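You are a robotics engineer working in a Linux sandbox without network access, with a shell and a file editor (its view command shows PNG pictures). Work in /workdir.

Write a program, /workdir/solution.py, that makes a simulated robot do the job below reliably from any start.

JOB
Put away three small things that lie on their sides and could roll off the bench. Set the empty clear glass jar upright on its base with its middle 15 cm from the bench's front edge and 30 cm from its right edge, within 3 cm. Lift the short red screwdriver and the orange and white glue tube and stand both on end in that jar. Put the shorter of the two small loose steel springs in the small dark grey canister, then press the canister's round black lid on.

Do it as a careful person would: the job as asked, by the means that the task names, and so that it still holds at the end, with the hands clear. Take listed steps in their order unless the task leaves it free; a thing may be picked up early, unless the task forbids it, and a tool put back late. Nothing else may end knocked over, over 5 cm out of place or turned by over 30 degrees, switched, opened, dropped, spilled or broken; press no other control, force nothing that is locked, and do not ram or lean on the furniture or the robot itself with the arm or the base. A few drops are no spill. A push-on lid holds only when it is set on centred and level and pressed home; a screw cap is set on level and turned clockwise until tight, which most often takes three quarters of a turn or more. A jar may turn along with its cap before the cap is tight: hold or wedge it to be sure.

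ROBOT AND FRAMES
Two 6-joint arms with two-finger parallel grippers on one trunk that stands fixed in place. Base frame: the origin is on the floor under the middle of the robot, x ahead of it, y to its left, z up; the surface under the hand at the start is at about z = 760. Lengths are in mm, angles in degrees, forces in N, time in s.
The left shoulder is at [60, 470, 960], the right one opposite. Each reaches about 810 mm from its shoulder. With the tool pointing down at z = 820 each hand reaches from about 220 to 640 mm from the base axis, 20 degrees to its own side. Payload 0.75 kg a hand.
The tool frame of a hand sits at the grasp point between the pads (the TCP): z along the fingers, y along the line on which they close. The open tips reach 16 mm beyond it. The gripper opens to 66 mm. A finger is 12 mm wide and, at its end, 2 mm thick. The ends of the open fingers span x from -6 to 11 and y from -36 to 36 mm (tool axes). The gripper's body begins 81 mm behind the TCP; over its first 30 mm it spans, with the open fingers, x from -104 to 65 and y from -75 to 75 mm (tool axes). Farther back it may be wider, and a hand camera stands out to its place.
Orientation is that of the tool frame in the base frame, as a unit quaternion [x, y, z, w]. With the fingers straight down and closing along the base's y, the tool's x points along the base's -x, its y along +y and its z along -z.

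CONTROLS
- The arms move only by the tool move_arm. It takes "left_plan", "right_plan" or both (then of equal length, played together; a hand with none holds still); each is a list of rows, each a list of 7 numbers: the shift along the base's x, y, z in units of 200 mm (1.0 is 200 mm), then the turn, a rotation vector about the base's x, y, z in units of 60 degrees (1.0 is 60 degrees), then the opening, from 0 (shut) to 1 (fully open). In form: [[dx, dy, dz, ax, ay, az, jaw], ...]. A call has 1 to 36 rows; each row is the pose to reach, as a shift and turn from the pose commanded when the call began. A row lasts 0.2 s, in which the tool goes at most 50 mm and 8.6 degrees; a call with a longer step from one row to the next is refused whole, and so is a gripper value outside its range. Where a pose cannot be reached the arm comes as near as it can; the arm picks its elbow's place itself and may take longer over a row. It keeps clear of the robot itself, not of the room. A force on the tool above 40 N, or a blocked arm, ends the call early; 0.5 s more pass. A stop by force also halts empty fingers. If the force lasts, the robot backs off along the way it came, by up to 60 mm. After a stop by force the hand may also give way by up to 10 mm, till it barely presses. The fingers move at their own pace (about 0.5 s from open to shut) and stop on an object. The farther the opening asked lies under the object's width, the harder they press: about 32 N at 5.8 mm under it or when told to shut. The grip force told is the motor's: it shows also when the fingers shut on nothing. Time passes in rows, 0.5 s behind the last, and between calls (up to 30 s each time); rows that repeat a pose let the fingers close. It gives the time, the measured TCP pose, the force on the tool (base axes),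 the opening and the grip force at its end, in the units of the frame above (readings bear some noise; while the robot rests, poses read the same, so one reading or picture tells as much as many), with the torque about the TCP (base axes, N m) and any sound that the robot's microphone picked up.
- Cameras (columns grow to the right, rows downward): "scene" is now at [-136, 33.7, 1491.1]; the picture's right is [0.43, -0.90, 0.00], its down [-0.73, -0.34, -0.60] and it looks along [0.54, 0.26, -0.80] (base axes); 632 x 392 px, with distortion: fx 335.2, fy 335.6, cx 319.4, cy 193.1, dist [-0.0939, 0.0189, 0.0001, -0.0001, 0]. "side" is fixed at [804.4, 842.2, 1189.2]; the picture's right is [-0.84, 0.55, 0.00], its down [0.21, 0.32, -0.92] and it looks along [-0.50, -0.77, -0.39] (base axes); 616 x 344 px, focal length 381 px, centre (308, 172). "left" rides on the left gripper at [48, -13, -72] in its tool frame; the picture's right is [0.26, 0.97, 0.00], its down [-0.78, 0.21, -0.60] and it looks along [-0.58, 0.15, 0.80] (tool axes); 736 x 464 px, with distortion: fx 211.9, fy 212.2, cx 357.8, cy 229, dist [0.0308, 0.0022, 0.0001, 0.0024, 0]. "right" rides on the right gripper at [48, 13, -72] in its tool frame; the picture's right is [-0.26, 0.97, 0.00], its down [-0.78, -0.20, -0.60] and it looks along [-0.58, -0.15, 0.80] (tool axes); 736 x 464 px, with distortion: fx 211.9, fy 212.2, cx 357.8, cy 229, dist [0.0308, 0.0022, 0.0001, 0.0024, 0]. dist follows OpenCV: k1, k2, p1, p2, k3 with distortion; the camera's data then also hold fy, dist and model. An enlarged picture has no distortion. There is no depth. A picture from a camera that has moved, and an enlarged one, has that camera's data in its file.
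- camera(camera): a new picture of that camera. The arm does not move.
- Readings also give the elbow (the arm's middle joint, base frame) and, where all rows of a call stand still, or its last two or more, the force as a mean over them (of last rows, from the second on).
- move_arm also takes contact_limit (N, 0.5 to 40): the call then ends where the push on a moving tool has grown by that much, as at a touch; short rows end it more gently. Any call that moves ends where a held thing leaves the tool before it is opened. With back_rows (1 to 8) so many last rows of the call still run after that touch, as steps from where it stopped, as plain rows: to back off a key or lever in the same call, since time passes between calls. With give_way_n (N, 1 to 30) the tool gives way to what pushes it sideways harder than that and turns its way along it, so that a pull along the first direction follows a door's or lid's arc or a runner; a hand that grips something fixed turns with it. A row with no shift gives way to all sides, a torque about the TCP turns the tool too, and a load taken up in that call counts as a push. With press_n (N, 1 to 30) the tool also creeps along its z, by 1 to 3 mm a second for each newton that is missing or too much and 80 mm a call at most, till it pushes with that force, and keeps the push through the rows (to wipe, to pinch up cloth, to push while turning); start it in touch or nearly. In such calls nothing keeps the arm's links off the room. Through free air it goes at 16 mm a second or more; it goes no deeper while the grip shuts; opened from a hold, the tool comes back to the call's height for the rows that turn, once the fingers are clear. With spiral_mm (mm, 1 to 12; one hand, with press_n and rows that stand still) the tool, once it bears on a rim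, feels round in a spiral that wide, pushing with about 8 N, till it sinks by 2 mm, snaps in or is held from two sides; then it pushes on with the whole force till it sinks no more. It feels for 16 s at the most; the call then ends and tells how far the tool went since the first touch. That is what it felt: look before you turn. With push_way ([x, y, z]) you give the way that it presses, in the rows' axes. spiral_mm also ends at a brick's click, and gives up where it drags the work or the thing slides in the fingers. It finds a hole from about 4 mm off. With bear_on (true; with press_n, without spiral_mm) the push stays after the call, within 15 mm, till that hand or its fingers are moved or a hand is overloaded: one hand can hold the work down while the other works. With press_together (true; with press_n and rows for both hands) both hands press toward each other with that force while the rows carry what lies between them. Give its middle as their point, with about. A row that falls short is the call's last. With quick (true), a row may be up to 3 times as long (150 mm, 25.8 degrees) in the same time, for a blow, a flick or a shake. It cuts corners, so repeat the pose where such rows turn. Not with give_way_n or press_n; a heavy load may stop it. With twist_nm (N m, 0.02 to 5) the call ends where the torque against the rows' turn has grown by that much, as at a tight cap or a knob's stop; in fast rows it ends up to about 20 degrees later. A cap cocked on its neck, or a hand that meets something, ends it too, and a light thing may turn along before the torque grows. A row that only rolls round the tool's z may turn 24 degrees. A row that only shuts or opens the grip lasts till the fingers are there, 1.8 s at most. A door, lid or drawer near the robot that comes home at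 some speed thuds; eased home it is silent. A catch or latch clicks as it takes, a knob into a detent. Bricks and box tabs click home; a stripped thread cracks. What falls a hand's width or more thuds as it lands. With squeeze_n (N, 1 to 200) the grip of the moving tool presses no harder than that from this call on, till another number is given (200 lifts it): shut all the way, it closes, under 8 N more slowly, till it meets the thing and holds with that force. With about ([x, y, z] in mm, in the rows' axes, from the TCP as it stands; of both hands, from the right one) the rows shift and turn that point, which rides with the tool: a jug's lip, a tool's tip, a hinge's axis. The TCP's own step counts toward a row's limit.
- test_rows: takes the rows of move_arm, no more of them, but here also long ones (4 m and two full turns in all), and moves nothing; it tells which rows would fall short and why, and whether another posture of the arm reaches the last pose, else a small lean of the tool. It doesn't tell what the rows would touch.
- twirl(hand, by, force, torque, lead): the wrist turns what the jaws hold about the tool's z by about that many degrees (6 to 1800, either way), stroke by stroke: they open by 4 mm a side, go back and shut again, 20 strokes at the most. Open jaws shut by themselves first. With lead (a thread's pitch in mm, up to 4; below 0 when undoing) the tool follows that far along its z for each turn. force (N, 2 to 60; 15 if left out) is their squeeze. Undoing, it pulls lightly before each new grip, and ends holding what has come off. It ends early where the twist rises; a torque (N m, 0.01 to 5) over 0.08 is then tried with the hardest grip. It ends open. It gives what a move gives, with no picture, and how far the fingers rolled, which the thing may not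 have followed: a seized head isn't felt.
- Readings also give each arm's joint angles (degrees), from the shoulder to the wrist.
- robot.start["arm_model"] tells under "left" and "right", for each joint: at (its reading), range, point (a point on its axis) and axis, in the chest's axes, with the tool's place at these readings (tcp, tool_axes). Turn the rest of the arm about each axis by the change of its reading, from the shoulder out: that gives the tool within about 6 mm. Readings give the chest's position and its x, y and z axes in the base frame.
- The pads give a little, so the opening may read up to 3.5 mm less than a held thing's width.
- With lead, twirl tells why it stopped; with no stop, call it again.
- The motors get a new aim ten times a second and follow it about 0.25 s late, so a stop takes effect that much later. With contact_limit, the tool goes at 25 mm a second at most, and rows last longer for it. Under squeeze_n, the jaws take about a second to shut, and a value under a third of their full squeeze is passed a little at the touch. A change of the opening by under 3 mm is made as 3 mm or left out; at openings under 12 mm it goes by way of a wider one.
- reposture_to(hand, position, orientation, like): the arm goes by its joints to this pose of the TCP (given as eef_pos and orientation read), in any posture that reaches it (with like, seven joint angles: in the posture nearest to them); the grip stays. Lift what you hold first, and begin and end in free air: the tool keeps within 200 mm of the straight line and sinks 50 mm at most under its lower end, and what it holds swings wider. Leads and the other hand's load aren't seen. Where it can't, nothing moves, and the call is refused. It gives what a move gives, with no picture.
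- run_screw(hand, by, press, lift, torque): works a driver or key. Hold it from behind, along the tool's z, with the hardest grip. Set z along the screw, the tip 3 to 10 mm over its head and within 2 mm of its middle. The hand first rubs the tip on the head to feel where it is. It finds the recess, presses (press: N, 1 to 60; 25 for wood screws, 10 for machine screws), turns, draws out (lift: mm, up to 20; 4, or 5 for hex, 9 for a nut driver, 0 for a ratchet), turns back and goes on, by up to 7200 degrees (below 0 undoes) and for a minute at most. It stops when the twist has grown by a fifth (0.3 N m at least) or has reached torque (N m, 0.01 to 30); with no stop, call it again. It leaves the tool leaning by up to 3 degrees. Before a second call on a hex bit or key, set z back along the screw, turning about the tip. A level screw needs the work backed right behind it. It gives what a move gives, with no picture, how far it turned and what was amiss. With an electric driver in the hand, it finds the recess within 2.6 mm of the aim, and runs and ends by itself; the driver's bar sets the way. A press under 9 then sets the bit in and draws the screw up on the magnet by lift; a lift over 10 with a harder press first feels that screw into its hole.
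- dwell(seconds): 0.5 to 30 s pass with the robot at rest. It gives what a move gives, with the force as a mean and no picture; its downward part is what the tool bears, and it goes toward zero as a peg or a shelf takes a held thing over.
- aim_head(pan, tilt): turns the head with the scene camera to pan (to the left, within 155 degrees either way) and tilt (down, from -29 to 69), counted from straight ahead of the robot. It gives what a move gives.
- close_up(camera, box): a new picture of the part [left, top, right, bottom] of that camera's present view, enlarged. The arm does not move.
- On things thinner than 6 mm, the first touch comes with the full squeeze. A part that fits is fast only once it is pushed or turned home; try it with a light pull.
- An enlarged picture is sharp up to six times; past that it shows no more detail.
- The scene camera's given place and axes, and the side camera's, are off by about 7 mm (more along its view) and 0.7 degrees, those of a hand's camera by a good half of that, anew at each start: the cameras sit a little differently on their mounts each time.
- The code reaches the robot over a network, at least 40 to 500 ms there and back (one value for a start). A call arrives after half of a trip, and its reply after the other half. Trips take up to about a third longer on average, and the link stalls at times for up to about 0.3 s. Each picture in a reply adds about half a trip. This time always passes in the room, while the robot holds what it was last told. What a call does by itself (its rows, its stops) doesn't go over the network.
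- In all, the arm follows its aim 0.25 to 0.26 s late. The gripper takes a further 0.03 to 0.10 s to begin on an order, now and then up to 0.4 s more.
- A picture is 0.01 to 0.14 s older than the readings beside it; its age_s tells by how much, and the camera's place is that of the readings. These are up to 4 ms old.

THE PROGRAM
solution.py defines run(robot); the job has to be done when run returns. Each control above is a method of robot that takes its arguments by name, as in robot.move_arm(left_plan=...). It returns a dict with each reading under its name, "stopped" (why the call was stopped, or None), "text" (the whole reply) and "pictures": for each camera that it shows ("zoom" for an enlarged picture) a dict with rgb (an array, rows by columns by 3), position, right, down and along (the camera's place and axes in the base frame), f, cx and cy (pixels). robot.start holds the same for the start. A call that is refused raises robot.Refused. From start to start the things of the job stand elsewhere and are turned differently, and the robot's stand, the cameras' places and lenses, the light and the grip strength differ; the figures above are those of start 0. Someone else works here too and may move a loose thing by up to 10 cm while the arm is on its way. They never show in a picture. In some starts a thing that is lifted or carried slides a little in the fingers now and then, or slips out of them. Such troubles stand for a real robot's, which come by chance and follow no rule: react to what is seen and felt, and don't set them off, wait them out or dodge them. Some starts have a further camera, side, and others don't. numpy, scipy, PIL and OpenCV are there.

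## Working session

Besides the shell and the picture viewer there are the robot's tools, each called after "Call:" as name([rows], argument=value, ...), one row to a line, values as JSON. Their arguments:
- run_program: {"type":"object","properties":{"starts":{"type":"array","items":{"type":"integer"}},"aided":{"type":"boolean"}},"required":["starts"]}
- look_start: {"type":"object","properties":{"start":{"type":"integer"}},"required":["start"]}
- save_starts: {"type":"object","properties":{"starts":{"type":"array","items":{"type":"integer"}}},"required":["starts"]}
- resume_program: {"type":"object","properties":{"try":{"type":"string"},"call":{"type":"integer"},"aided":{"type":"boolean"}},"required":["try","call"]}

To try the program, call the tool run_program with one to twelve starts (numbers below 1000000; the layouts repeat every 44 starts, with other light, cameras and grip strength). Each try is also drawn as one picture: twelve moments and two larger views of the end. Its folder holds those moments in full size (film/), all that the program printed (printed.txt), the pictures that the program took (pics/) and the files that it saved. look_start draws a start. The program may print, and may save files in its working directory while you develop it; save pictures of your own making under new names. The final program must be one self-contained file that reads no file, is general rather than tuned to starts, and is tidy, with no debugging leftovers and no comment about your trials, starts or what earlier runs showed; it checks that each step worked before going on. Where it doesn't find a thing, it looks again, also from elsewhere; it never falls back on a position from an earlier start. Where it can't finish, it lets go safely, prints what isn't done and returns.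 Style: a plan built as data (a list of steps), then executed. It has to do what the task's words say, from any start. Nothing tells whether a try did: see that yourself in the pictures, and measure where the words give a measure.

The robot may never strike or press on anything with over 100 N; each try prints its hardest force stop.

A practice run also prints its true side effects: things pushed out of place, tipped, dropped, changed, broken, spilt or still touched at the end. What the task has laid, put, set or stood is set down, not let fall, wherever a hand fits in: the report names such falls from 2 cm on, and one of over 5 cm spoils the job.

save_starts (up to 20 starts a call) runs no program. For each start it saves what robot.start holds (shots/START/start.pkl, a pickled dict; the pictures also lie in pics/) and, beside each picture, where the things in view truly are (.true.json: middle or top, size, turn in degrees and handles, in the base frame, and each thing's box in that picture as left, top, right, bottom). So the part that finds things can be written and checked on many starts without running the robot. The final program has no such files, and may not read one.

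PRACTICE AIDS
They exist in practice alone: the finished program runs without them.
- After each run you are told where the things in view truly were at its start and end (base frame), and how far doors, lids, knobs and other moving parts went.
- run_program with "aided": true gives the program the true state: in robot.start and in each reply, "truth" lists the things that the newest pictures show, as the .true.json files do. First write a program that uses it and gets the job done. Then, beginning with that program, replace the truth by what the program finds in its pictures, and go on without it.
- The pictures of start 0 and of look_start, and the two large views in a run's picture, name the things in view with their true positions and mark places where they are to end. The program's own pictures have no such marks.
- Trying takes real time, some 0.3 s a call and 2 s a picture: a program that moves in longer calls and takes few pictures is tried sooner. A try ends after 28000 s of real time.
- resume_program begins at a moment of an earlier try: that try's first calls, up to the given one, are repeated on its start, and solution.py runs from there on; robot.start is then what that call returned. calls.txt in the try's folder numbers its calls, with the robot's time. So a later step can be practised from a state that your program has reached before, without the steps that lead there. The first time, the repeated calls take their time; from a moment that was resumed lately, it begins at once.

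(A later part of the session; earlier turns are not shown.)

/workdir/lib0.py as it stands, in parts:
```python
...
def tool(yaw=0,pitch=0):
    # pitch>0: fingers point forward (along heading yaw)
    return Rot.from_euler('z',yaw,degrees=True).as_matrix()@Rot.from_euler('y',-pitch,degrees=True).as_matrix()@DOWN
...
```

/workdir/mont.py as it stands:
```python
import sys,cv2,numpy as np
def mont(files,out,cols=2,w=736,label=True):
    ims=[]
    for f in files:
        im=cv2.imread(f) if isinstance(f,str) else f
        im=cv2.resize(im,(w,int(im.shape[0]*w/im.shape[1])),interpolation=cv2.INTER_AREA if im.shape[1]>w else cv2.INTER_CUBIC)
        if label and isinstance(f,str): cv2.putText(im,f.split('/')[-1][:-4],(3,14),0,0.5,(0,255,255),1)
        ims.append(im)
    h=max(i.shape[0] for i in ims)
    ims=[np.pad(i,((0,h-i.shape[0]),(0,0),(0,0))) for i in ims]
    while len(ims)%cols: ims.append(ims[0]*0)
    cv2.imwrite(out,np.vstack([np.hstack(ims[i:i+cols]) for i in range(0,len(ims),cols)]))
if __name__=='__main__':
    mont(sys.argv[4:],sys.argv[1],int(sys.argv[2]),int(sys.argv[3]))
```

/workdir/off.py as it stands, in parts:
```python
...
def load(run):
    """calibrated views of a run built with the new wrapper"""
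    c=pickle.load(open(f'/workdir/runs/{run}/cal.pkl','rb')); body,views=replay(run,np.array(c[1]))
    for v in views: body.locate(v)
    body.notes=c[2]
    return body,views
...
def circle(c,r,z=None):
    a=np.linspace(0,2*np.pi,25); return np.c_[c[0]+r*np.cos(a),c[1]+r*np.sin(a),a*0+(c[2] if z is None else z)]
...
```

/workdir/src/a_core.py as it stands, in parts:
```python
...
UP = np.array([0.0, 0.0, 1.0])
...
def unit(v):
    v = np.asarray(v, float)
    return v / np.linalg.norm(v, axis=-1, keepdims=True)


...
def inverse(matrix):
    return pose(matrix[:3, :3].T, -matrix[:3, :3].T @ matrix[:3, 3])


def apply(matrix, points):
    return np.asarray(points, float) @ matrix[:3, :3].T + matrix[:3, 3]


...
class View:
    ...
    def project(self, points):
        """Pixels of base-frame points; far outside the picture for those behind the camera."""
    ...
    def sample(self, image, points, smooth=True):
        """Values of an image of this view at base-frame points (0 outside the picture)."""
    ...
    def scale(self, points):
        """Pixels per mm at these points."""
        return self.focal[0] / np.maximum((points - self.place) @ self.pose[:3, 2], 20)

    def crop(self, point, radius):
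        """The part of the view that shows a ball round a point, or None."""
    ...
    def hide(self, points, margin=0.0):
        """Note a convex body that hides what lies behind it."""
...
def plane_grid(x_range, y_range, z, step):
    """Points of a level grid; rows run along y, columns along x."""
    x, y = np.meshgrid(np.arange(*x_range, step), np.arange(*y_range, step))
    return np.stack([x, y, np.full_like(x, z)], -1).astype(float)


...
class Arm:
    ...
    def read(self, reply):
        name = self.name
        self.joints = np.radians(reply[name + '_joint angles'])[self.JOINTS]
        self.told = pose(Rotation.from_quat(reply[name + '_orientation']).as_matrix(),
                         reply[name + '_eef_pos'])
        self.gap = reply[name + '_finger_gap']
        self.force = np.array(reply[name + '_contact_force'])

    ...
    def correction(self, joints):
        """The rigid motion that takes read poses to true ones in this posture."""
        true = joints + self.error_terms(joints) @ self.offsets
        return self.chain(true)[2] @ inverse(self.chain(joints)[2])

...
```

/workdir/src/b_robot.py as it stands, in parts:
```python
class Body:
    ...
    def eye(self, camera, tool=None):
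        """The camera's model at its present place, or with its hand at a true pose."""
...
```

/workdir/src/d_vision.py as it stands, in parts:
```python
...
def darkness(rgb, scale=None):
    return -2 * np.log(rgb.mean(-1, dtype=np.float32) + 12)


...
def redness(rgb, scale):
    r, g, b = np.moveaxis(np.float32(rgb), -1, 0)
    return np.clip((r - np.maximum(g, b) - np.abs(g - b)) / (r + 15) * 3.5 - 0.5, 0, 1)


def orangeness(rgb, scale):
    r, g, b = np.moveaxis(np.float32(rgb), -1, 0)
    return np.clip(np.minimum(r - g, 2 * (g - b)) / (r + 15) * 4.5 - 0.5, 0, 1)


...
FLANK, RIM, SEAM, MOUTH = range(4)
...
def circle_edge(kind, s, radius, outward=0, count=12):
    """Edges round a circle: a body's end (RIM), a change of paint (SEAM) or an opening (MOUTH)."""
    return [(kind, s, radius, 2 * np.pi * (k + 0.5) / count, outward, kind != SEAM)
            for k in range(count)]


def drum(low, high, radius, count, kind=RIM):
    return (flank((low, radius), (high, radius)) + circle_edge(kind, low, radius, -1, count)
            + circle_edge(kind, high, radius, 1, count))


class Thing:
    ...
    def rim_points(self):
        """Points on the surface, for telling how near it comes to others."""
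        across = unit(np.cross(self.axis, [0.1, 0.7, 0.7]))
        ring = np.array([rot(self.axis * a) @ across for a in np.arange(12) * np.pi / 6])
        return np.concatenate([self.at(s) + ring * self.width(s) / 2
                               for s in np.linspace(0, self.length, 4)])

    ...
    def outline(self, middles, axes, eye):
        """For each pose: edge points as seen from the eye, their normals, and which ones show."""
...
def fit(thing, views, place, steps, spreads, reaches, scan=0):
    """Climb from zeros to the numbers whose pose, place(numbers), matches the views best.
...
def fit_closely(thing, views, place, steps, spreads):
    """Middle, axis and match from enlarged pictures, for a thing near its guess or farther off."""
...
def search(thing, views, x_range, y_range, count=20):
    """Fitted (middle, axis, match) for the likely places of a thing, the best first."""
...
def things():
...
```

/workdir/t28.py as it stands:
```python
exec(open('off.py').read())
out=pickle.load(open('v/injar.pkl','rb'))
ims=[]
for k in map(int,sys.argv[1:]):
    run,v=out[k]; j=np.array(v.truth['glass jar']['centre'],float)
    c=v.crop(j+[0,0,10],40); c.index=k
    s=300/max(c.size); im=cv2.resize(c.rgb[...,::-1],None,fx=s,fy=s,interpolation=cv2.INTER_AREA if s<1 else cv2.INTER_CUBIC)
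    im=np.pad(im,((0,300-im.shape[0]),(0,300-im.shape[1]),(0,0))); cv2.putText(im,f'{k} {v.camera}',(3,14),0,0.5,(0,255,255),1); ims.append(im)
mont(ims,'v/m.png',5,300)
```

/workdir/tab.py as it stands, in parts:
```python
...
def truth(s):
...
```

```bash
cd /workdir && export OMP_NUM_THREADS=1 && cat > t30.py <<'E'
exec(open('off.py').read())
out=[]
for run in sorted(glob.glob('runs/021_start*')+glob.glob('runs/018_start*')):
    run=run[5:]
    body,views=load(run)
    for v in views:
        t=v.truth
        if not v.zoom or 'canister' not in t or 'canister lid' not in t: continue
        j=np.array(t['canister']['centre'],float); s=np.array(t['canister lid']['centre'],float)
        if np.linalg.norm((j-s)[:2])>100 or s[2]<790: continue
        if v.joints is not None: v.tool=body.arms[v.camera].correction(v.joints)@v.tool_told
        out.append((run,v))
        print(len(out)-1,run[2:],v.index,v.camera[0],(s-j).astype(int).tolist(),t['canister lid']['tilt'],end=' | ')
pickle.dump(out,open('v/lids.pkl','wb'))
E
python3 t30.py
```

```text
0 8_start46 302 r [37, 37, 52] 0 | 1 8_start46 303 s [37, 37, 52] 0 | 2 8_start46 304 r [37, 37, 52] 0 | 3 8_start46 317 r [0, 0, 25] 0 | 4 8_start46 320 l [0, 0, 25] 0 | 5 8_start46 322 l [0, 0, 25] 0 | 6 8_start46 323 s [0, 0, 25] 0 | 7 8_start46 325 l [0, 0, 25] 0 | 8 8_start46 326 s [0, 0, 25] 0 | 9 8_start48 335 r [19, 22, 46] 1 | 10 8_start48 336 s [19, 22, 46] 1 | 11 8_start48 337 r [19, 22, 46] 1 | 12 8_start48 349 r [0, 0, 25] 0 | 13 8_start48 352 l [0, 0, 25] 0 | 14 8_start48 354 l [0, 0, 25] 0 | 15 8_start48 355 s [0, 0, 25] 0 | 16 8_start48 357 l [0, 0, 25] 0 | 17 8_start48 358 s [0, 0, 25] 0 | 18 8_start51 344 l [7, -20, 54] 0 | 19 8_start51 345 s [7, -20, 54] 0 | 20 8_start51 346 l [7, -20, 54] 0 | 21 8_start51 358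 l [0, 0, 25] 0 | 22 8_start51 360 l [0, 0, 25] 0 | 23 8_start51 362 l [0, 0, 25] 0 | 24 8_start51 363 s [0, 0, 25] 0 | 25 8_start51 365 l [0, 0, 25] 0 | 26 8_start51 366 s [0, 0, 25] 0 | 27 8_start68 341 r [-1, -7, 49] 1 | 28 8_start68 342 s [-1, -7, 49] 1 | 29 8_start68 343 r [-1, -6, 49] 1 | 30 8_start68 359 l [0, 0, 25] 0 | 31 8_start68 361 l [0, 0, 25] 0 | 32 8_start68 363 l [0, 0, 25] 0 | 33 8_start68 364 s [0, 0, 25] 0 | 34 8_start68 366 l [0, 0, 25] 0 | 35 8_start68 367 s [0, 0, 25] 0 | 36 8_start80 302 r [11, 1, 52] 0 | 37 8_start80 303 s [11, 0, 52] 0 | 38 8_start80 304 r [11, 0, 52] 0 | 39 8_start80 314 r [5, 0, 28] 20 | 40 8_start80 315 s [5, 0, 28] 20 | 41 8_start80 316 r [5, 0, 28] 20 | 42 8_start80 324 s [19, 6, 21] 49 | 43 8_start80 326 l [19, 6, 21] 49 | 44 8_start80 329 s [19, 7, 20] 49 | 45 8_start80 330 s [19, 7, 20] 49 | 46 8_start80 369 l [19, 6, 21] 48 | 47 1_start48 101 r [22, 25, 53] 0 | 48 1_start48 102 s [22, 25, 53] 0 | 49 1_start48 103 r [22, 25, 54] 0 | 50 1_start48 107 r [-3, 1, 34] 0 | 51 1_start48 112 r [-4, 1, 27] 13 | 52 1_start48 113 s [-4, 1, 27] 13 | 53 1_start48 125 r [0, 0, 25] 0 | 54 1_start51 99 l [6, -20, 53] 1 | 55 1_start51 100 s [6, -20, 53] 1 | 56 1_start51 101 l [6, -20, 53] 1 | 57 1_start51 108 l [-1, -3, 33] 0 | 58 1_start51 113 l [-1, -4, 27] 14 | 59 1_start51 114 s [-1, -4, 27] 14 | 60 1_start51 126 l [-3, -7, 27] 15 | 61 1_start51 129 l [-3, -7, 27] 15 | 62 1_start51 131 l [-3, -7, 27] 15 | 63 1_start51 137 l [19, -26, 52] 16 | 64 1_start51 138 s [19, -26, 52] 16 | 65 1_start51 139 l [19, -26, 52] 16 | 66 1_start51 144 l [-1, -3, 35] 16 | 67 1_start51 149 l [0, -1, 26] 0 | 68 1_start51 150 s [0, -1, 26] 0 | 69 1_start51 160 l [0, 0, 25] 0 | 70 1_start54 100 r [14, 17, 50] 0 | 71 1_start54 101 s [14, 17, 50] 0 | 72 1_start54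 102 r [14, 17, 50] 0 | 73 1_start54 106 r [-3, 2, 32] 4 | 74 1_start54 111 r [-1, 0, 26] 0 | 75 1_start54 112 s [-1, 0, 26] 0 | 76 1_start54 122 r [0, 0, 25] 0 | 77 1_start68 101 r [-4, -6, 50] 1 | 78 1_start68 102 s [-4, -6, 51] 1 | 79 1_start68 103 r [-4, -6, 51] 1 | 80 1_start68 107 r [2, 0, 32] 1 | 81 1_start68 113 l [3, 0, 27] 8 | 82 1_start68 114 s [3, 0, 27] 8 | 83 1_start68 130 l [6, -1, 27] 15 | 84 1_start68 133 l [6, -1, 27] 15 | 85 1_start68 136 l [6, -1, 27] 15 | 86 1_start68 143 l [32, -15, 53] 15 | 87 1_start68 144 s [32, -15, 53] 15 | 88 1_start68 145 l [32, -15, 53] 15 | 89 1_start68 147 l [30, -8, 49] 3 | 90 1_start68 148 s [30, -8, 49] 3 | 91 1_start68 149 l [30, -8, 49] 3 | 92 1_start68 156 l [0, 5, 35] 3 | 93 1_start68 161 l [0, 0, 26] 0 | 94 1_start68 162 s [0, 0, 26] 0 | 95 1_start68 173 l [0, 0, 25] 0 | 96 1_start73 100 r [19, 26, 49] 0 | 97 1_start73 101 s [19, 26, 49] 0 | 98 1_start73 102 r [19, 26, 49] 0 | 99 1_start73 108 r [3, 2, 34] 0 | 100 1_start73 113 r [3, 3, 27] 14 | 101 1_start73 114 s [3, 3, 27] 14 | 102 1_start73 157 l [28, 16, 53] 180 | 103 1_start73 158 s [28, 16, 53] 180 | 104 1_start73 159 l [28, 16, 53] 179 | 105 1_start73 178 l [26, -11, 50] 179 | 106 1_start73 179 s [26, -11, 50] 179 | 107 1_start73 180 l [26, -11, 50] 179 | 108 1_start73 188 l [0, 3, 33] 180 | 109 1_start73 194 r [0, 2, 28] 180 | 110 1_start73 195 s [0, 2, 28] 180 | 111 1_start73 209 r [1, 5, 28] 180 | 112 1_start73 212 r [1, 5, 28] 180 | 113 1_start73 216 r [1, 5, 28] 180 | 114 1_start73 227 r [11, 24, 53] 179 | 115 1_start73 228 s [11, 24, 53] 179 | 116 1_start73 229 r [11, 24, 53] 179 | 117 1_start73 236 r [2, 1, 38] 170 | 118 1_start73 241 r [2, 1, 28] 180 | 119 1_start73 242 s [2, 1, 28] 180 | 120 1_start73 254 r [3, 4, 28] 180 | 121 1_start73 257 r [3,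 4, 28] 180 | 122 1_start73 260 r [3, 4, 28] 180 | 123 1_start73 267 r [10, 21, 54] 179 | 124 1_start73 268 s [10, 21, 54] 179 | 125 1_start73 269 r [11, 21, 54] 179 | 126 1_start73 274 r [2, 2, 34] 180 | 127 1_start73 279 r [2, 1, 28] 180 | 128 1_start73 280 s [2, 1, 28] 180 | 129 1_start73 292 r [2, 4, 28] 180 | 130 1_start73 295 r [2, 4, 28] 180 | 131 1_start73 298 r [2, 4, 28] 180 | 132 1_start73 309 r [9, 24, 53] 179 | 133 1_start73 310 s [9, 24, 53] 179 | 134 1_start73 311 r [9, 24, 53] 179 | 135 1_start73 315 r [1, 1, 36] 176 | 136 1_start73 320 r [1, 1, 28] 180 | 137 1_start73 321 s [1, 1, 28] 180 | 138 1_start73 334 r [3, 4, 28] 180 | 139 1_start73 337 r [3, 4, 28] 180 | 140 1_start73 341 r [3, 4, 28] 180 | 141 1_start73 348 r [10, 20, 53] 180 | 142 1_start73 349 s [10, 20, 53] 180 | 143 1_start73 350 r [10, 20, 53] 180 | 144 1_start80 98 r [2, 0, 50] 0 | 145 1_start80 99 s [2, 0, 50] 0 | 146 1_start80 100 r [2, 0, 50] 0 | 147 1_start80 108 r [4, 3, 34] 0 | 148 1_start80 113 r [4, 4, 27] 14 | 149 1_start80 114 s [4, 4, 27] 14 | 
```

```bash
cd /workdir && export OMP_NUM_THREADS=1 && cat > t31.py <<'E'
exec(open('off.py').read())
out=pickle.load(open('v/lids.pkl','rb'))
ims=[]
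for k in map(int,sys.argv[1:]):
    run,v=out[k]; j=np.array(v.truth['canister']['centre'],float)
    c=v.crop(j+[0,0,12],32)
    s=300/max(c.size); im=cv2.resize(c.rgb[...,::-1],None,fx=s,fy=s,interpolation=cv2.INTER_AREA if s<1 else cv2.INTER_CUBIC)
    im=np.uint8(255*(im/255.)**0.55)
    im=np.pad(im,((0,300-im.shape[0]),(0,300-im.shape[1]),(0,0))); cv2.putText(im,f'{k} {v.camera}',(3,14),0,0.5,(0,255,255),1); ims.append(im)
mont(ims,'v/m.png',5,300)
E
python3 t31.py 49 56 72 79 146 50 57 73 80 147 48 55 71 78 145 51 52 74 75 53 58 59 109 110 69
```

```text
(no output)
```

View /workdir/v/m.png

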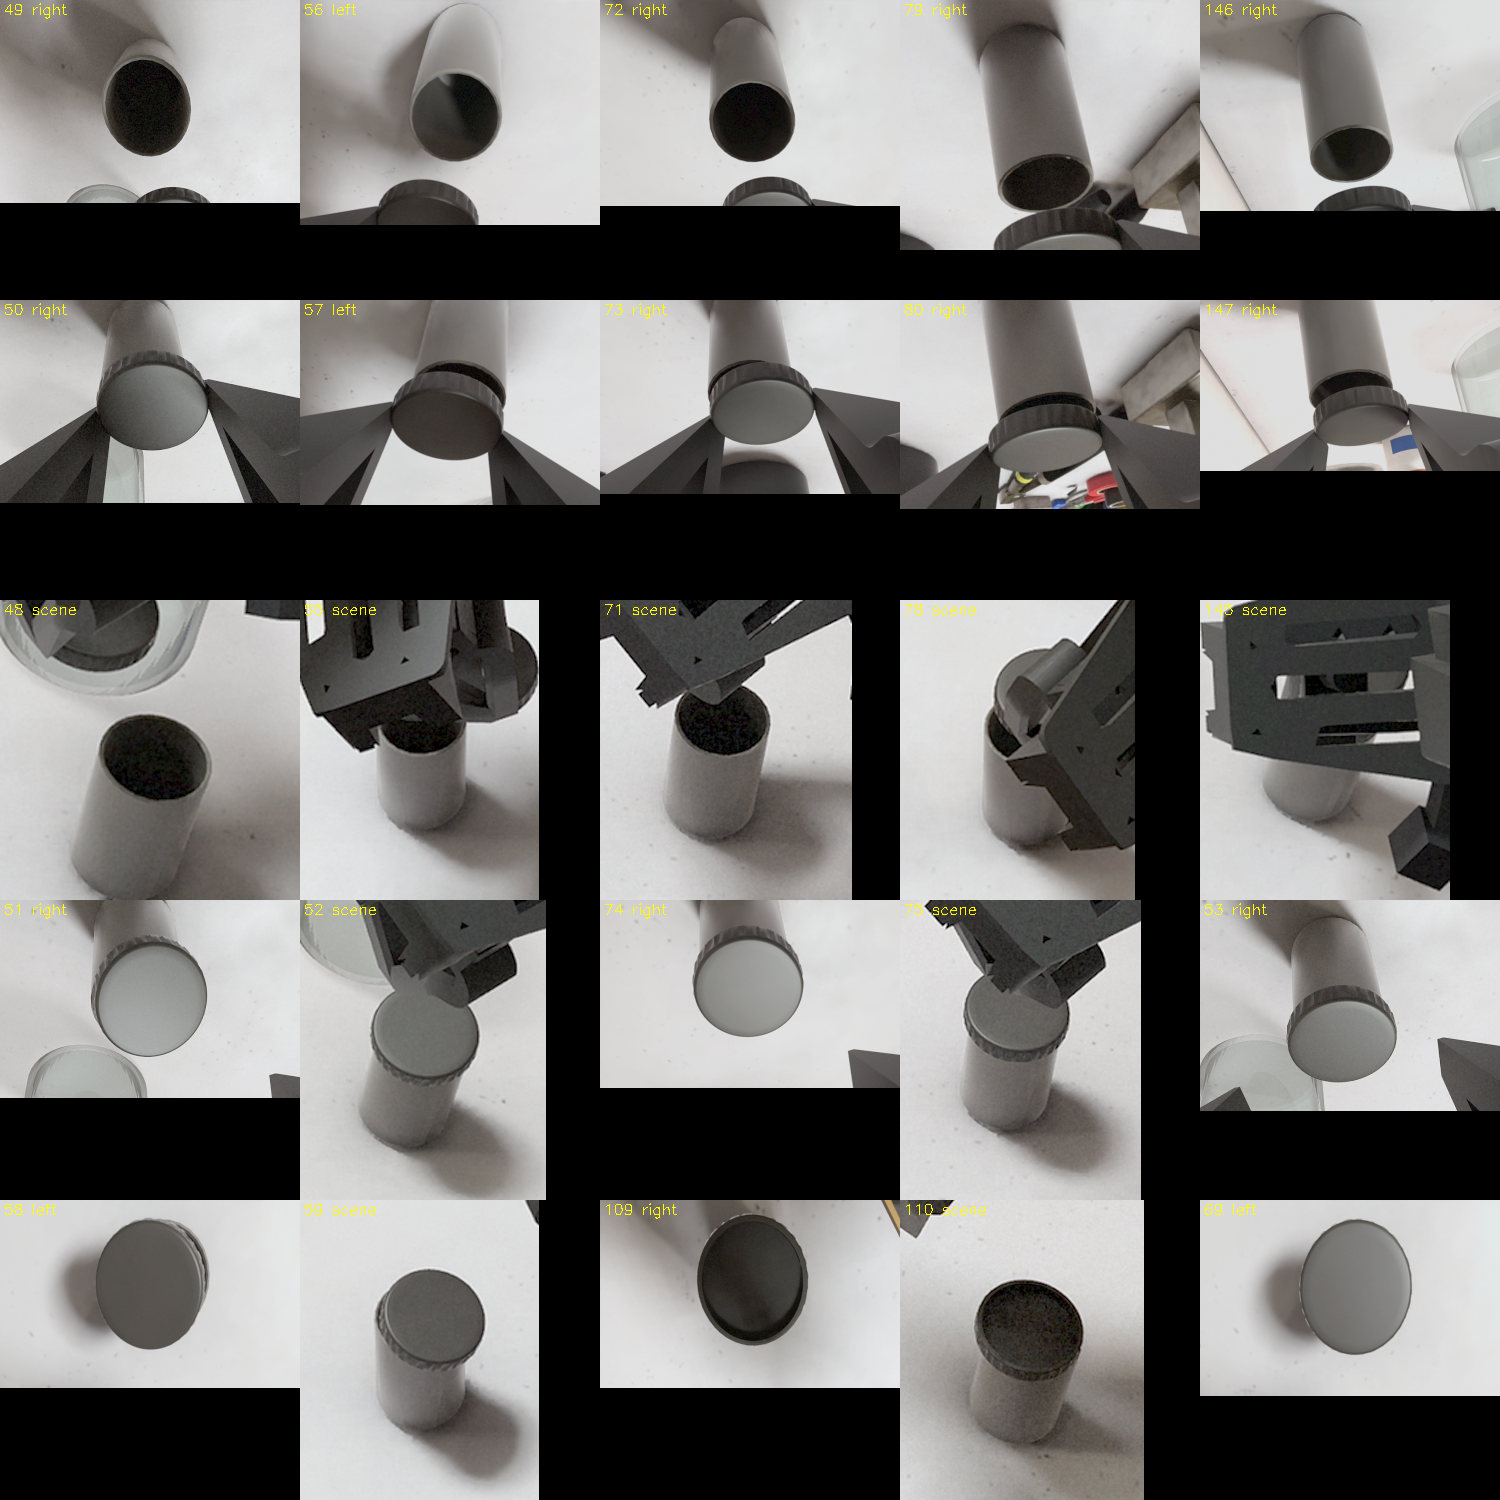

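```bash
cd /workdir && export OMP_NUM_THREADS=1 && cat > t32.py <<'E'
exec(open('off.py').read())
out=pickle.load(open('v/lids.pkl','rb'))
T=things(); lid,can=T['lid'],T['canister']
def free(thing,views,m,z=True):
    n=3 if z else 2
    v=views[0]; s=unit(m-v.place); a=unit(np.cross(s,UP)); ways=np.array([a,np.cross(a,s),s*2.5]) if z else np.eye(3)[:2]
    def place(k): return m+k@ways, np.tile(UP,(len(k),1))
    r=fit_closely(thing,views,place,np.ones(n),np.full(n,30.))
    m=r[0]; k,sc=fit(thing,views,place,np.ones(n),np.full(n,30.),(0.45,0.3,0.2))
    return place(k[None])[0][0],sc
import re
def offs(run):
    l=[x for x in open(f'runs/{run}/notes.txt') if 'spot canister lid' in x][-1]
    e=eval(re.search(r'\[\((\[.*?\])',l).group(1)); t=eval(re.search(r'\)\] (\[.*?\])',l).group(1)); return np.r_[np.array(e)-t[:2],0]
sets=[(0,2,None),(9,11,None),(18,20,None),(27,29,None),(36,38,None),(47,49,50),(54,56,57),(70,72,73),(77,79,80),(89,91,92),(96,98,99),(144,146,147)]
for a,b,c in sets:
    run,va=out[a]; vb=out[b][1]; o=offs(run)
    L=np.array(va.truth['canister lid']['centre'],float); C=np.array(va.truth['canister']['centre'],float)+[0,0,0.5]
    f=-unit(va.tool[:3,0]*[1,1,0]); B=np.array([f,np.cross(UP,f),UP]); pitch=np.degrees(np.arccos(-va.tool[2,2]))
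    l,ls=free(lid,[va],L+o); 
    c2,s2=free(can,[vb],C+o,False)
    lid.middle,lid.axis=l,UP
    c3,s3=free(can,[vb],c2)
    print(run,f'p{pitch:.0f} lid',B@(l-L-o),round(ls,2),'can flat',B@(c2-C-o),'free',B@(c3-C-o),round(s3,2),'REL',B@((l-L)-(c3-C)),end=' ')
    if c:
        v=out[c][1]; L=np.array(v.truth['canister lid']['centre'],float); lh,_=free(lid,[v],apply(v.tool@inverse(va.tool),l)); lid.middle=lh
        w=copy.copy(v); w.free=v.free.copy(); w.blockers=list(v.blockers); w.hide(lid.rim_points(),1.0)
        ch,sh=free(can,[w],c3); cm,sm=free(can,[w,vb],c3)
        print('hover',B@((lh-L)-(ch-C)),round(sh,2),'both',B@((lh-L)-(cm-C)),'first',B@((lh-L)-(c3-C)),end='')
    print()
E
python3 t32.py
```

```text
018_start46 p0 lid [0.2 0.6 1. ] 0.64 can flat [0.6 1.2 0. ] free [0.5 1.3 0.5] 0.56 REL [-0.3 -0.8  0.5] 
018_start48 p9 lid [ 0.8  0.4 -1.6] 0.63 can flat [2.1 0.5 0. ] free [ 4.5 -1.2 -6.1] 0.34 REL [-3.7  1.5  4.6] 
018_start51 p26 lid [-0.2 -1.3  0.9] 0.67 can flat [ 0.5 -1.2  0. ] free [ 4.7 -0.4 -5.4] 0.25 REL [-4.9 -0.9  6.3] 
018_start68 p41 lid [ 1.4 -0.5 -0.5] 0.34 can flat [-1.1 -0.7  0. ] free [ 0.7 -0.6 -1.5] 0.39 REL [0.7 0.1 0.9] 
018_start80 p36 lid [-1.4  1.4  0.9] 0.66 can flat [0.1 1.6 0. ] free [-0.7  1.8  1. ] 0.48 REL [-0.7 -0.5 -0.1] 
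021_start48 p10 lid [ 0.1 -0.5 -1.5] 0.66 can flat [1.1 0.4 0. ] free [ 3.7 -1.6 -6.7] 0.35 REL [-3.6  1.1  5.2] hover [ -1.7   0.1 -13.4] 0.21 both [-3.2  0.3  3.7] first [-3.7  1.4  5.2]
021_start51 p26 lid [ 0.2 -0.8  0.7] 0.69 can flat [0.8 0.4 0. ] free [ 5.4 -0.2 -3.9] 0.29 REL [-5.2 -0.5  4.6] hover [  7.4   3.8 -19.9] 0.29 both [-5.6 -1.2  5.9] first [-6.4 -1.1  5.1]
021_start54 p25 lid [-21.4   6.5  24.2] 0.22 can flat [0.6 2.5 0. ] free [ 0.5  2.5 -0.1] 0.52 REL [-21.9   4.   24.3] hover [-18.2   0.6   8.1] 0.28 both [-18.5   0.7  22.9] first [-18.4   0.7  22.9]
021_start68 p40 lid [ 0.7 -2.3 -0.3] 0.41 can flat [-0.6 -2.5  0. ] free [ 2.1 -2.4 -1.2] 0.49 REL [-1.3  0.1  0.9] hover [-4.1 -0.5  3.5] 0.49 both [-4.1 -0.5  2.7] first [-4.2 -0.4  2.7]
021_start68 p16 lid [2.1 1.9 1.2] 0.51 can flat [2.9 2.4 0. ] free [ 8.   3.5 -6.2] 0.3 REL [-5.9 -1.6  7.4] hover [ -1.8  -1.4 -20.7] 0.1 both [-6.2 -2.8  7. ] first [-7.1 -2.7  8.4]
021_start73 p5 lid [ 0.3  0.4 -1.2] 0.67 can flat [2.4 0.7 0. ] free [ 4.8 -0.4 -6.9] 0.34 REL [-4.5  0.8  5.7] hover [ -7.4   2.4 -14. ] 0.13 both [-6.6  1.9  9.2] first [-6.6  1.8  9. ]
021_start80 p41 lid [0.5 2.  1.2] 0.63 can flat [2.2 2.1 0. ] free [0.6 2.4 1.3] 0.55 REL [-0.1 -0.4 -0.1] hover [  4.7  -2.1 -10.4] 0.5 both [  5.1  -2.3 -10.5] first [  5.1  -2.4 -10.6]
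```

```bash
cd /workdir && export OMP_NUM_THREADS=1 && cat > t33.py <<'E'
exec(open('t32.py').read().split('sets=')[0])
ims=[]
for k,th,nm in [(49,can,'canister'),(56,can,'canister'),(146,can,'canister'),(47,lid,'canister lid'),(54,lid,'canister lid'),(144,lid,'canister lid')]:
    run,v=out[k]; C=np.array(v.truth[nm]['centre'],float)+[0,0,0.5]+offs(run)
    m,s=free(th,[v],C,th is lid); c=v.crop(m+(UP*24 if th is can else 0),14)
    sc=500/max(c.size); im=cv2.resize(c.rgb[...,::-1],None,fx=sc,fy=sc,interpolation=cv2.INTER_CUBIC); im=np.uint8(255*(im/255.)**0.55)
    P,_,sh=th.outline(m[None],UP[None],c.place)
    for p in (c.project(P[0][sh[0]])+.5)*sc-.5: cv2.circle(im,tuple(np.int32(np.clip(p,-9000,9000)*8).tolist()),12,(0,255,255),-1,cv2.LINE_AA,3)
    ims.append(np.pad(im,((0,500-im.shape[0]),(0,500-im.shape[1]),(0,0)))); print(k,s,c.scale(m))
mont(ims,'v/m.png',3,500)
E
python3 t33.py
```

```text
49 0.2527153825830217 5.497589153086582
56 0.2509997004795771 5.356648960398638
146 0.4141468360075414 5.481796600997225
47 0.6588053132582977 7.512178358109637
54 0.6854629338823943 7.620135277888919
144 0.6278350602399008 7.594737310451423
```

View /workdir/v/m.png

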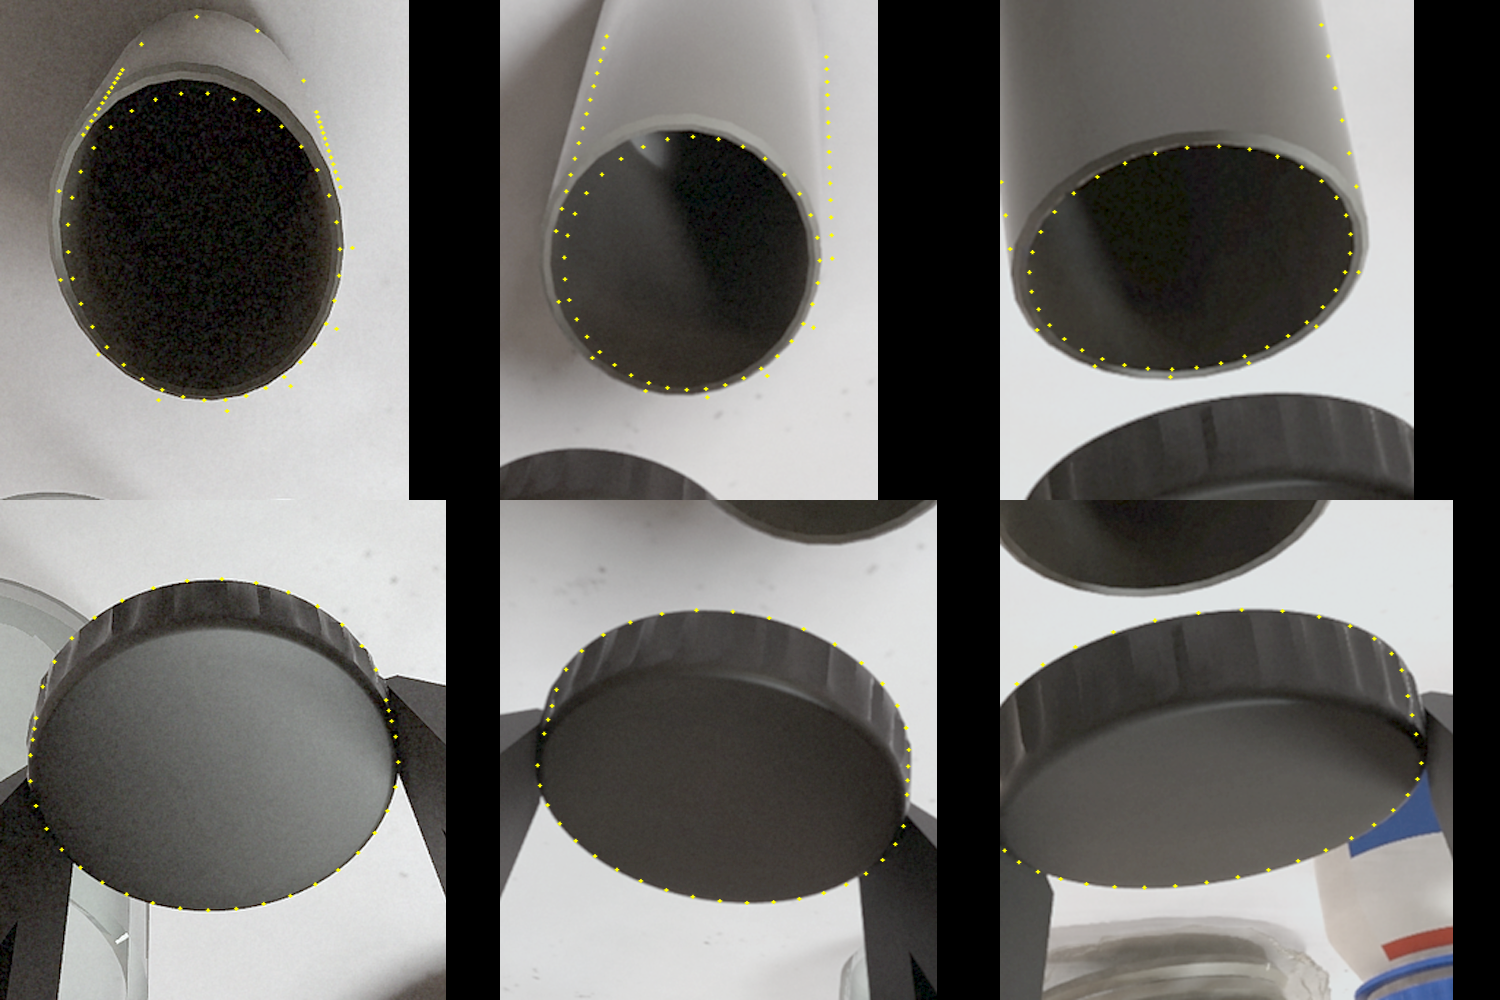

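```bash
cd /workdir && export OMP_NUM_THREADS=1 && cat > t34.py <<'E'
exec(open('t32.py').read().split('sets=')[0])
ims=[]
for k in [2,11,20,29,38,49,56,72,79,91,98,146]:
    run,v=out[k]; C=np.array(v.truth['canister']['centre'],float)+offs(run); C[2]=809
    g=plane_grid((C[0]-20,C[0]+20),(C[1]-20,C[1]+20),809,0.11)
    im=v.sample(v.rgb,g)[...,::-1]; im=np.uint8(255*(im/255.)**0.5).copy()
    D=cv2.GaussianBlur(darkness(v.rgb),None,0.8)
    a=np.linspace(0,2*np.pi,72,endpoint=False); u=np.c_[np.cos(a),np.sin(a),0*a]
    best=[]
    o=plane_grid((-4,4),(-4,4),0,0.15).reshape(-1,3)
    for r in np.arange(13,16.6,0.1):
        c=v.sample(D,C+o[:,None]+u*(r-0.2))-v.sample(D,C+o[:,None]+u*(r+0.2)); s=(c/(abs(c)+0.4)).mean(1); best.append((s.max(),r,*o[s.argmax()][:2]))
    best=np.array(best); pk=[b for i,b in enumerate(best) if b[0]>=best[max(i-3,0):i+4,0].max() and b[0]>0.3]
    print(k,run,np.round(pk,2).tolist())
    for b in pk: cv2.circle(im,tuple(np.int32((b[2:]+20)/0.11*8).tolist()),int(b[1]/0.11*8),(0,255,255),1,cv2.LINE_AA,3) if 0 else None
    ims.append(im)
mont(ims,'v/m.png',4,364)
E
python3 t34.py
```

```text
2 018_start46 [[0.47, 13.4, -0.25, 3.65], [0.66, 14.2, -0.55, 1.25], [0.65, 15.3, -0.7, 1.1]]
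11 018_start48 [[0.44, 13.0, 2.3, 0.95], [0.73, 14.6, 0.2, 1.25], [0.66, 15.3, -0.25, 0.65]]
20 018_start51 [[0.73, 14.3, -1.3, -0.7]]
29 018_start68 [[0.65, 13.7, -0.25, -1.0]]
38 018_start80 [[0.69, 15.0, 0.35, 1.85]]
49 021_start48 [[0.71, 14.0, -0.25, -0.25], [0.73, 14.5, 0.2, 0.35], [0.64, 15.2, -0.25, -0.1]]
56 021_start51 [[0.71, 14.2, -0.85, -0.85], [0.69, 14.8, -0.25, -1.0]]
72 021_start54 [[0.75, 14.5, -1.75, 2.15], [0.66, 15.3, -2.2, 1.4]]
79 021_start68 [[0.74, 13.8, 1.55, -1.3], [0.64, 14.4, 1.85, -2.2]]
91 021_start68 [[0.67, 14.2, 3.35, 1.25], [0.67, 14.8, 3.95, 1.7], [0.78, 15.5, 3.35, 1.1]]
98 021_start73 [[0.45, 13.0, -1.15, 0.5], [0.71, 14.0, 0.05, 0.95], [0.73, 14.6, 0.5, 1.4], [0.69, 15.3, 0.05, 0.95]]
146 021_start80 [[0.72, 14.4, 0.8, 2.6], [0.71, 15.0, 1.55, 2.75]]
```

View /workdir/v/m.png

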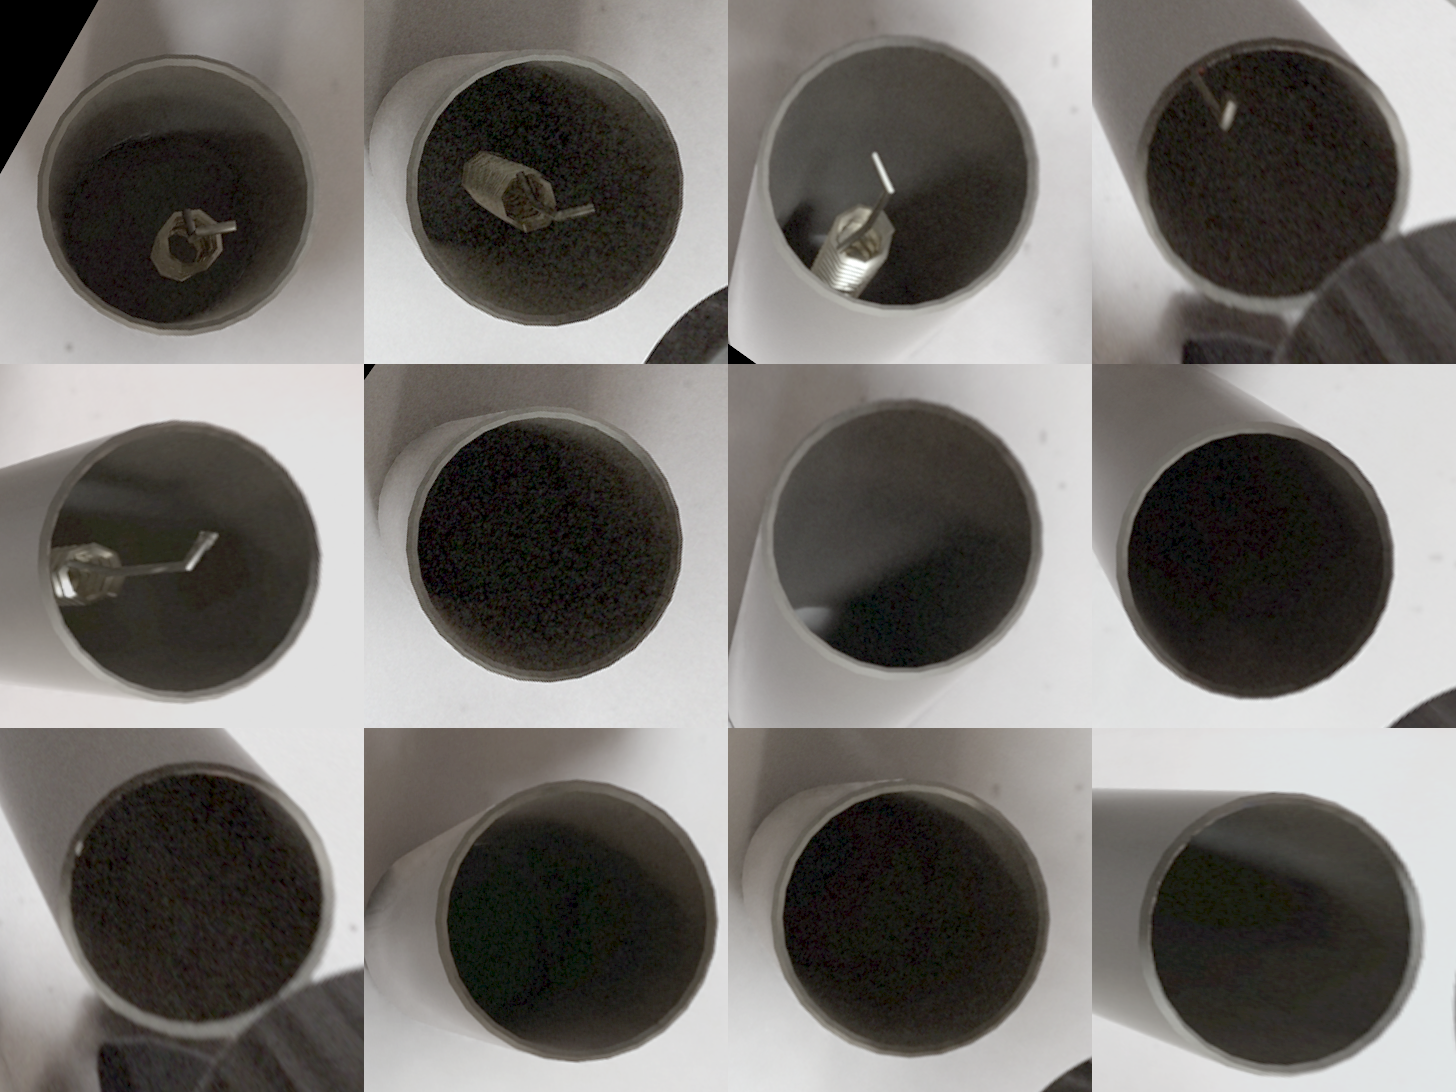

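```bash
cd /workdir && export OMP_NUM_THREADS=1 && cat > t35.py <<'E'
exec(open('t32.py').read().split('sets=')[0])
sets=[(0,2,None),(9,11,None),(18,20,None),(27,29,None),(36,38,None),(47,49,50),(54,56,57),(70,72,73),(77,79,80),(89,91,92),(96,98,99),(144,146,147)]
def go(ri,ro,h,verbose=False):
    can.edges=np.array(drum(0,h,15.4,12)+circle_edge(MOUTH,h,ri,count=48)+circle_edge(MOUTH,h,ro,count=48),float); R=[]
    for a,b,c in sets:
        run,va=out[a]; vb=out[b][1]; o=offs(run)
        L=np.array(va.truth['canister lid']['centre'],float); C=np.array(va.truth['canister']['centre'],float)+[0,0,0.5]
        f=-unit(va.tool[:3,0]*[1,1,0]); B=np.array([f,np.cross(UP,f),UP]); pitch=np.degrees(np.arccos(-va.tool[2,2]))
        # kinematic lid
        l,ls=free(lid,[va],L+o); l2,_=free(lid,[va],L+o,False)
        c2,s2=free(can,[vb],C+o,False); c3,s3=free(can,[vb],c2)
        R.append(np.r_[B@((l-L)-(c3-C)),B@((l2-L)-(c2-C)),s2,s3,(l-L)[2],(c3-C)[2]])
        if verbose: print(run,f'p{pitch:.0f}',R[-1].round(2).tolist())
    R=np.array(R); ok=np.abs(R[:,0])<8; print(ri,ro,h,'mean',R[ok].mean(0).round(2).tolist(),'sd',R[ok].std(0).round(2).tolist())
go(14.1,15.25,48.7,True); go(14.2,15.4,48.7); go(14.0,15.2,48.7)
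E
python3 t35.py
```

```text
018_start46 p0 [-0.22, -0.82, 0.19, 0.44, -0.55, 0.0, 0.53, 0.56, 0.99, 0.8]
018_start48 p9 [-1.68, 0.23, 2.97, -2.15, 0.13, 0.0, 0.29, 0.41, -1.57, -4.54]
018_start51 p26 [-2.17, -0.85, 3.41, 0.27, -0.79, 0.0, 0.28, 0.38, 0.88, -2.53]
018_start68 p41 [0.11, 0.0, 0.67, 1.75, 0.46, 0.0, 0.35, 0.44, -0.53, -1.21]
018_start80 p36 [-0.1, -0.54, -0.57, -0.19, -0.47, 0.0, 0.42, 0.51, 0.87, 1.44]
021_start48 p10 [-1.75, 0.21, 3.69, -2.11, -0.43, 0.0, 0.29, 0.41, -1.49, -5.18]
021_start51 p26 [-2.37, -0.59, 3.18, 0.07, -0.58, 0.0, 0.3, 0.38, 0.66, -2.52]
021_start54 p25 [-21.65, 3.9, 23.93, -0.64, 0.28, 0.0, 0.57, 0.57, 24.22, 0.29]
021_start68 p40 [-1.69, 0.14, 1.58, 1.33, -0.29, 0.0, 0.36, 0.46, -0.25, -1.83]
021_start68 p16 [-2.04, -1.3, 3.65, 0.15, -0.09, 0.0, 0.44, 0.39, 1.21, -2.44]
021_start73 p5 [-2.44, 0.39, 3.55, -2.62, -0.02, 0.0, 0.33, 0.42, -1.15, -4.71]
021_start80 p41 [0.58, -0.47, -0.44, 1.14, 0.22, 0.0, 0.41, 0.55, 1.22, 1.66]
14.1 15.25 48.7 mean [-1.25, -0.33, 1.99, -0.17, -0.22, 0.0, 0.36, 0.45, 0.08, -1.91] sd [1.06, 0.53, 1.65, 1.42, 0.37, 0.0, 0.07, 0.06, 1.05, 2.3]
14.2 15.4 48.7 mean [-1.6, -0.31, 2.62, -0.09, -0.25, 0.0, 0.39, 0.45, 0.08, -2.54] sd [1.1, 0.61, 1.88, 1.23, 0.43, 0.0, 0.1, 0.06, 1.05, 2.51]
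14.0 15.2 48.7 mean [-0.89, -0.28, 1.23, -0.09, -0.09, 0.0, 0.35, 0.45, 0.08, -1.16] sd [1.08, 0.43, 1.67, 1.45, 0.32, 0.0, 0.06, 0.06, 1.05, 2.47]
```

```bash
cd /workdir && export OMP_NUM_THREADS=1 && sed -i 's/drum(0,h,15.4,12)+circle_edge/circle_edge/' t35.py && python3 t35.py
```

```text
018_start46 p0 [-0.25, -0.8, 0.18, 0.44, -0.62, 0.0, 0.54, 0.57, 0.99, 0.81]
018_start48 p9 [0.37, -0.1, -1.58, -0.69, 0.12, 0.0, 0.6, 0.6, -1.57, 0.01]
018_start51 p26 [-1.86, -0.81, 2.96, 0.07, -0.59, 0.0, 0.35, 0.45, 0.88, -2.08]
018_start68 p41 [-0.25, 0.09, 0.93, 1.79, 0.31, 0.0, 0.39, 0.46, -0.53, -1.46]
018_start80 p36 [0.07, -0.65, -0.73, -0.18, -0.54, 0.0, 0.44, 0.56, 0.87, 1.59]
021_start48 p10 [-1.63, 0.14, 3.48, -0.71, -0.38, 0.0, 0.6, 0.48, -1.49, -4.97]
021_start51 p26 [-2.06, -0.4, 2.66, 0.1, -0.26, 0.0, 0.38, 0.46, 0.66, -2.0]
021_start54 p25 [-21.6, 3.87, 23.83, -0.71, 0.29, 0.0, 0.61, 0.61, 24.22, 0.39]
021_start68 p40 [-1.88, 0.2, 1.67, 1.36, -0.36, 0.0, 0.4, 0.49, -0.25, -1.93]
021_start68 p16 [-0.04, -0.2, -0.4, 0.16, -0.07, 0.0, 0.54, 0.67, 1.21, 1.61]
021_start73 p5 [-0.35, -0.17, -1.47, -1.16, 0.06, 0.0, 0.64, 0.64, -1.15, 0.31]
021_start80 p41 [0.58, -0.47, -0.44, 1.15, 0.26, 0.0, 0.45, 0.6, 1.22, 1.66]
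14.1 15.25 48.7 mean [-0.66, -0.29, 0.66, 0.21, -0.19, 0.0, 0.48, 0.54, 0.08, -0.59] sd [0.94, 0.35, 1.72, 0.88, 0.32, 0.0, 0.1, 0.07, 1.05, 1.99]
14.2 15.4 48.7 mean [-1.05, -0.28, 1.34, 0.18, -0.06, 0.0, 0.52, 0.54, 0.08, -1.27] sd [0.96, 0.39, 1.72, 0.86, 0.39, 0.0, 0.08, 0.08, 1.05, 2.02]
14.0 15.2 48.7 mean [-0.32, -0.36, 0.15, 0.2, -0.11, 0.0, 0.47, 0.54, 0.08, -0.07] sd [1.02, 0.33, 1.74, 0.97, 0.28, 0.0, 0.1, 0.08, 1.05, 2.02]
```

```bash
cd /workdir && export OMP_NUM_THREADS=1 && cat > t36.py <<'E'
exec(open('off.py').read())
out=pickle.load(open('v/injar.pkl','rb'))
T=things()
def pinkness(rgb,scale):
    r,g,b=np.moveaxis(np.float32(rgb),-1,0)
    return np.clip((r-np.maximum(g,b)-np.maximum(g-b,0))/(r+15)*10-0.4,0,1)+redness(rgb,scale)
def paleorange(rgb,scale):
    r,g,b=np.moveaxis(np.float32(rgb),-1,0)
    return np.clip(np.minimum(r-g,2.5*(g-b))/(r+15)*7-0.5,0,1)+orangeness(rgb,scale)
ims=[]
for k in map(int,sys.argv[1:]):
    run,v=out[k]; j=np.array(v.truth['glass jar']['centre'],float)
    c=v.crop(j+[0,0,10],34)
    s=200/max(c.size)
    for im in (c.rgb[...,::-1],np.uint8(np.dstack([0*c.free,paleorange(c.rgb,0)*127,pinkness(c.rgb,0)*127]))):
        im=cv2.resize(im,None,fx=s,fy=s,interpolation=cv2.INTER_AREA if s<1 else cv2.INTER_CUBIC)
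        im=np.pad(im,((0,200-im.shape[0]),(0,200-im.shape[1]),(0,0))); cv2.putText(im,f'{k}',(3,14),0,0.5,(0,255,255),1); ims.append(im)
if ims: mont(ims,'v/m.png',8,200)
E
python3 t36.py 1 2 3 4 15 17 26 27 34 35 41 42 54 55 69 70
```

```text
(no output)
```

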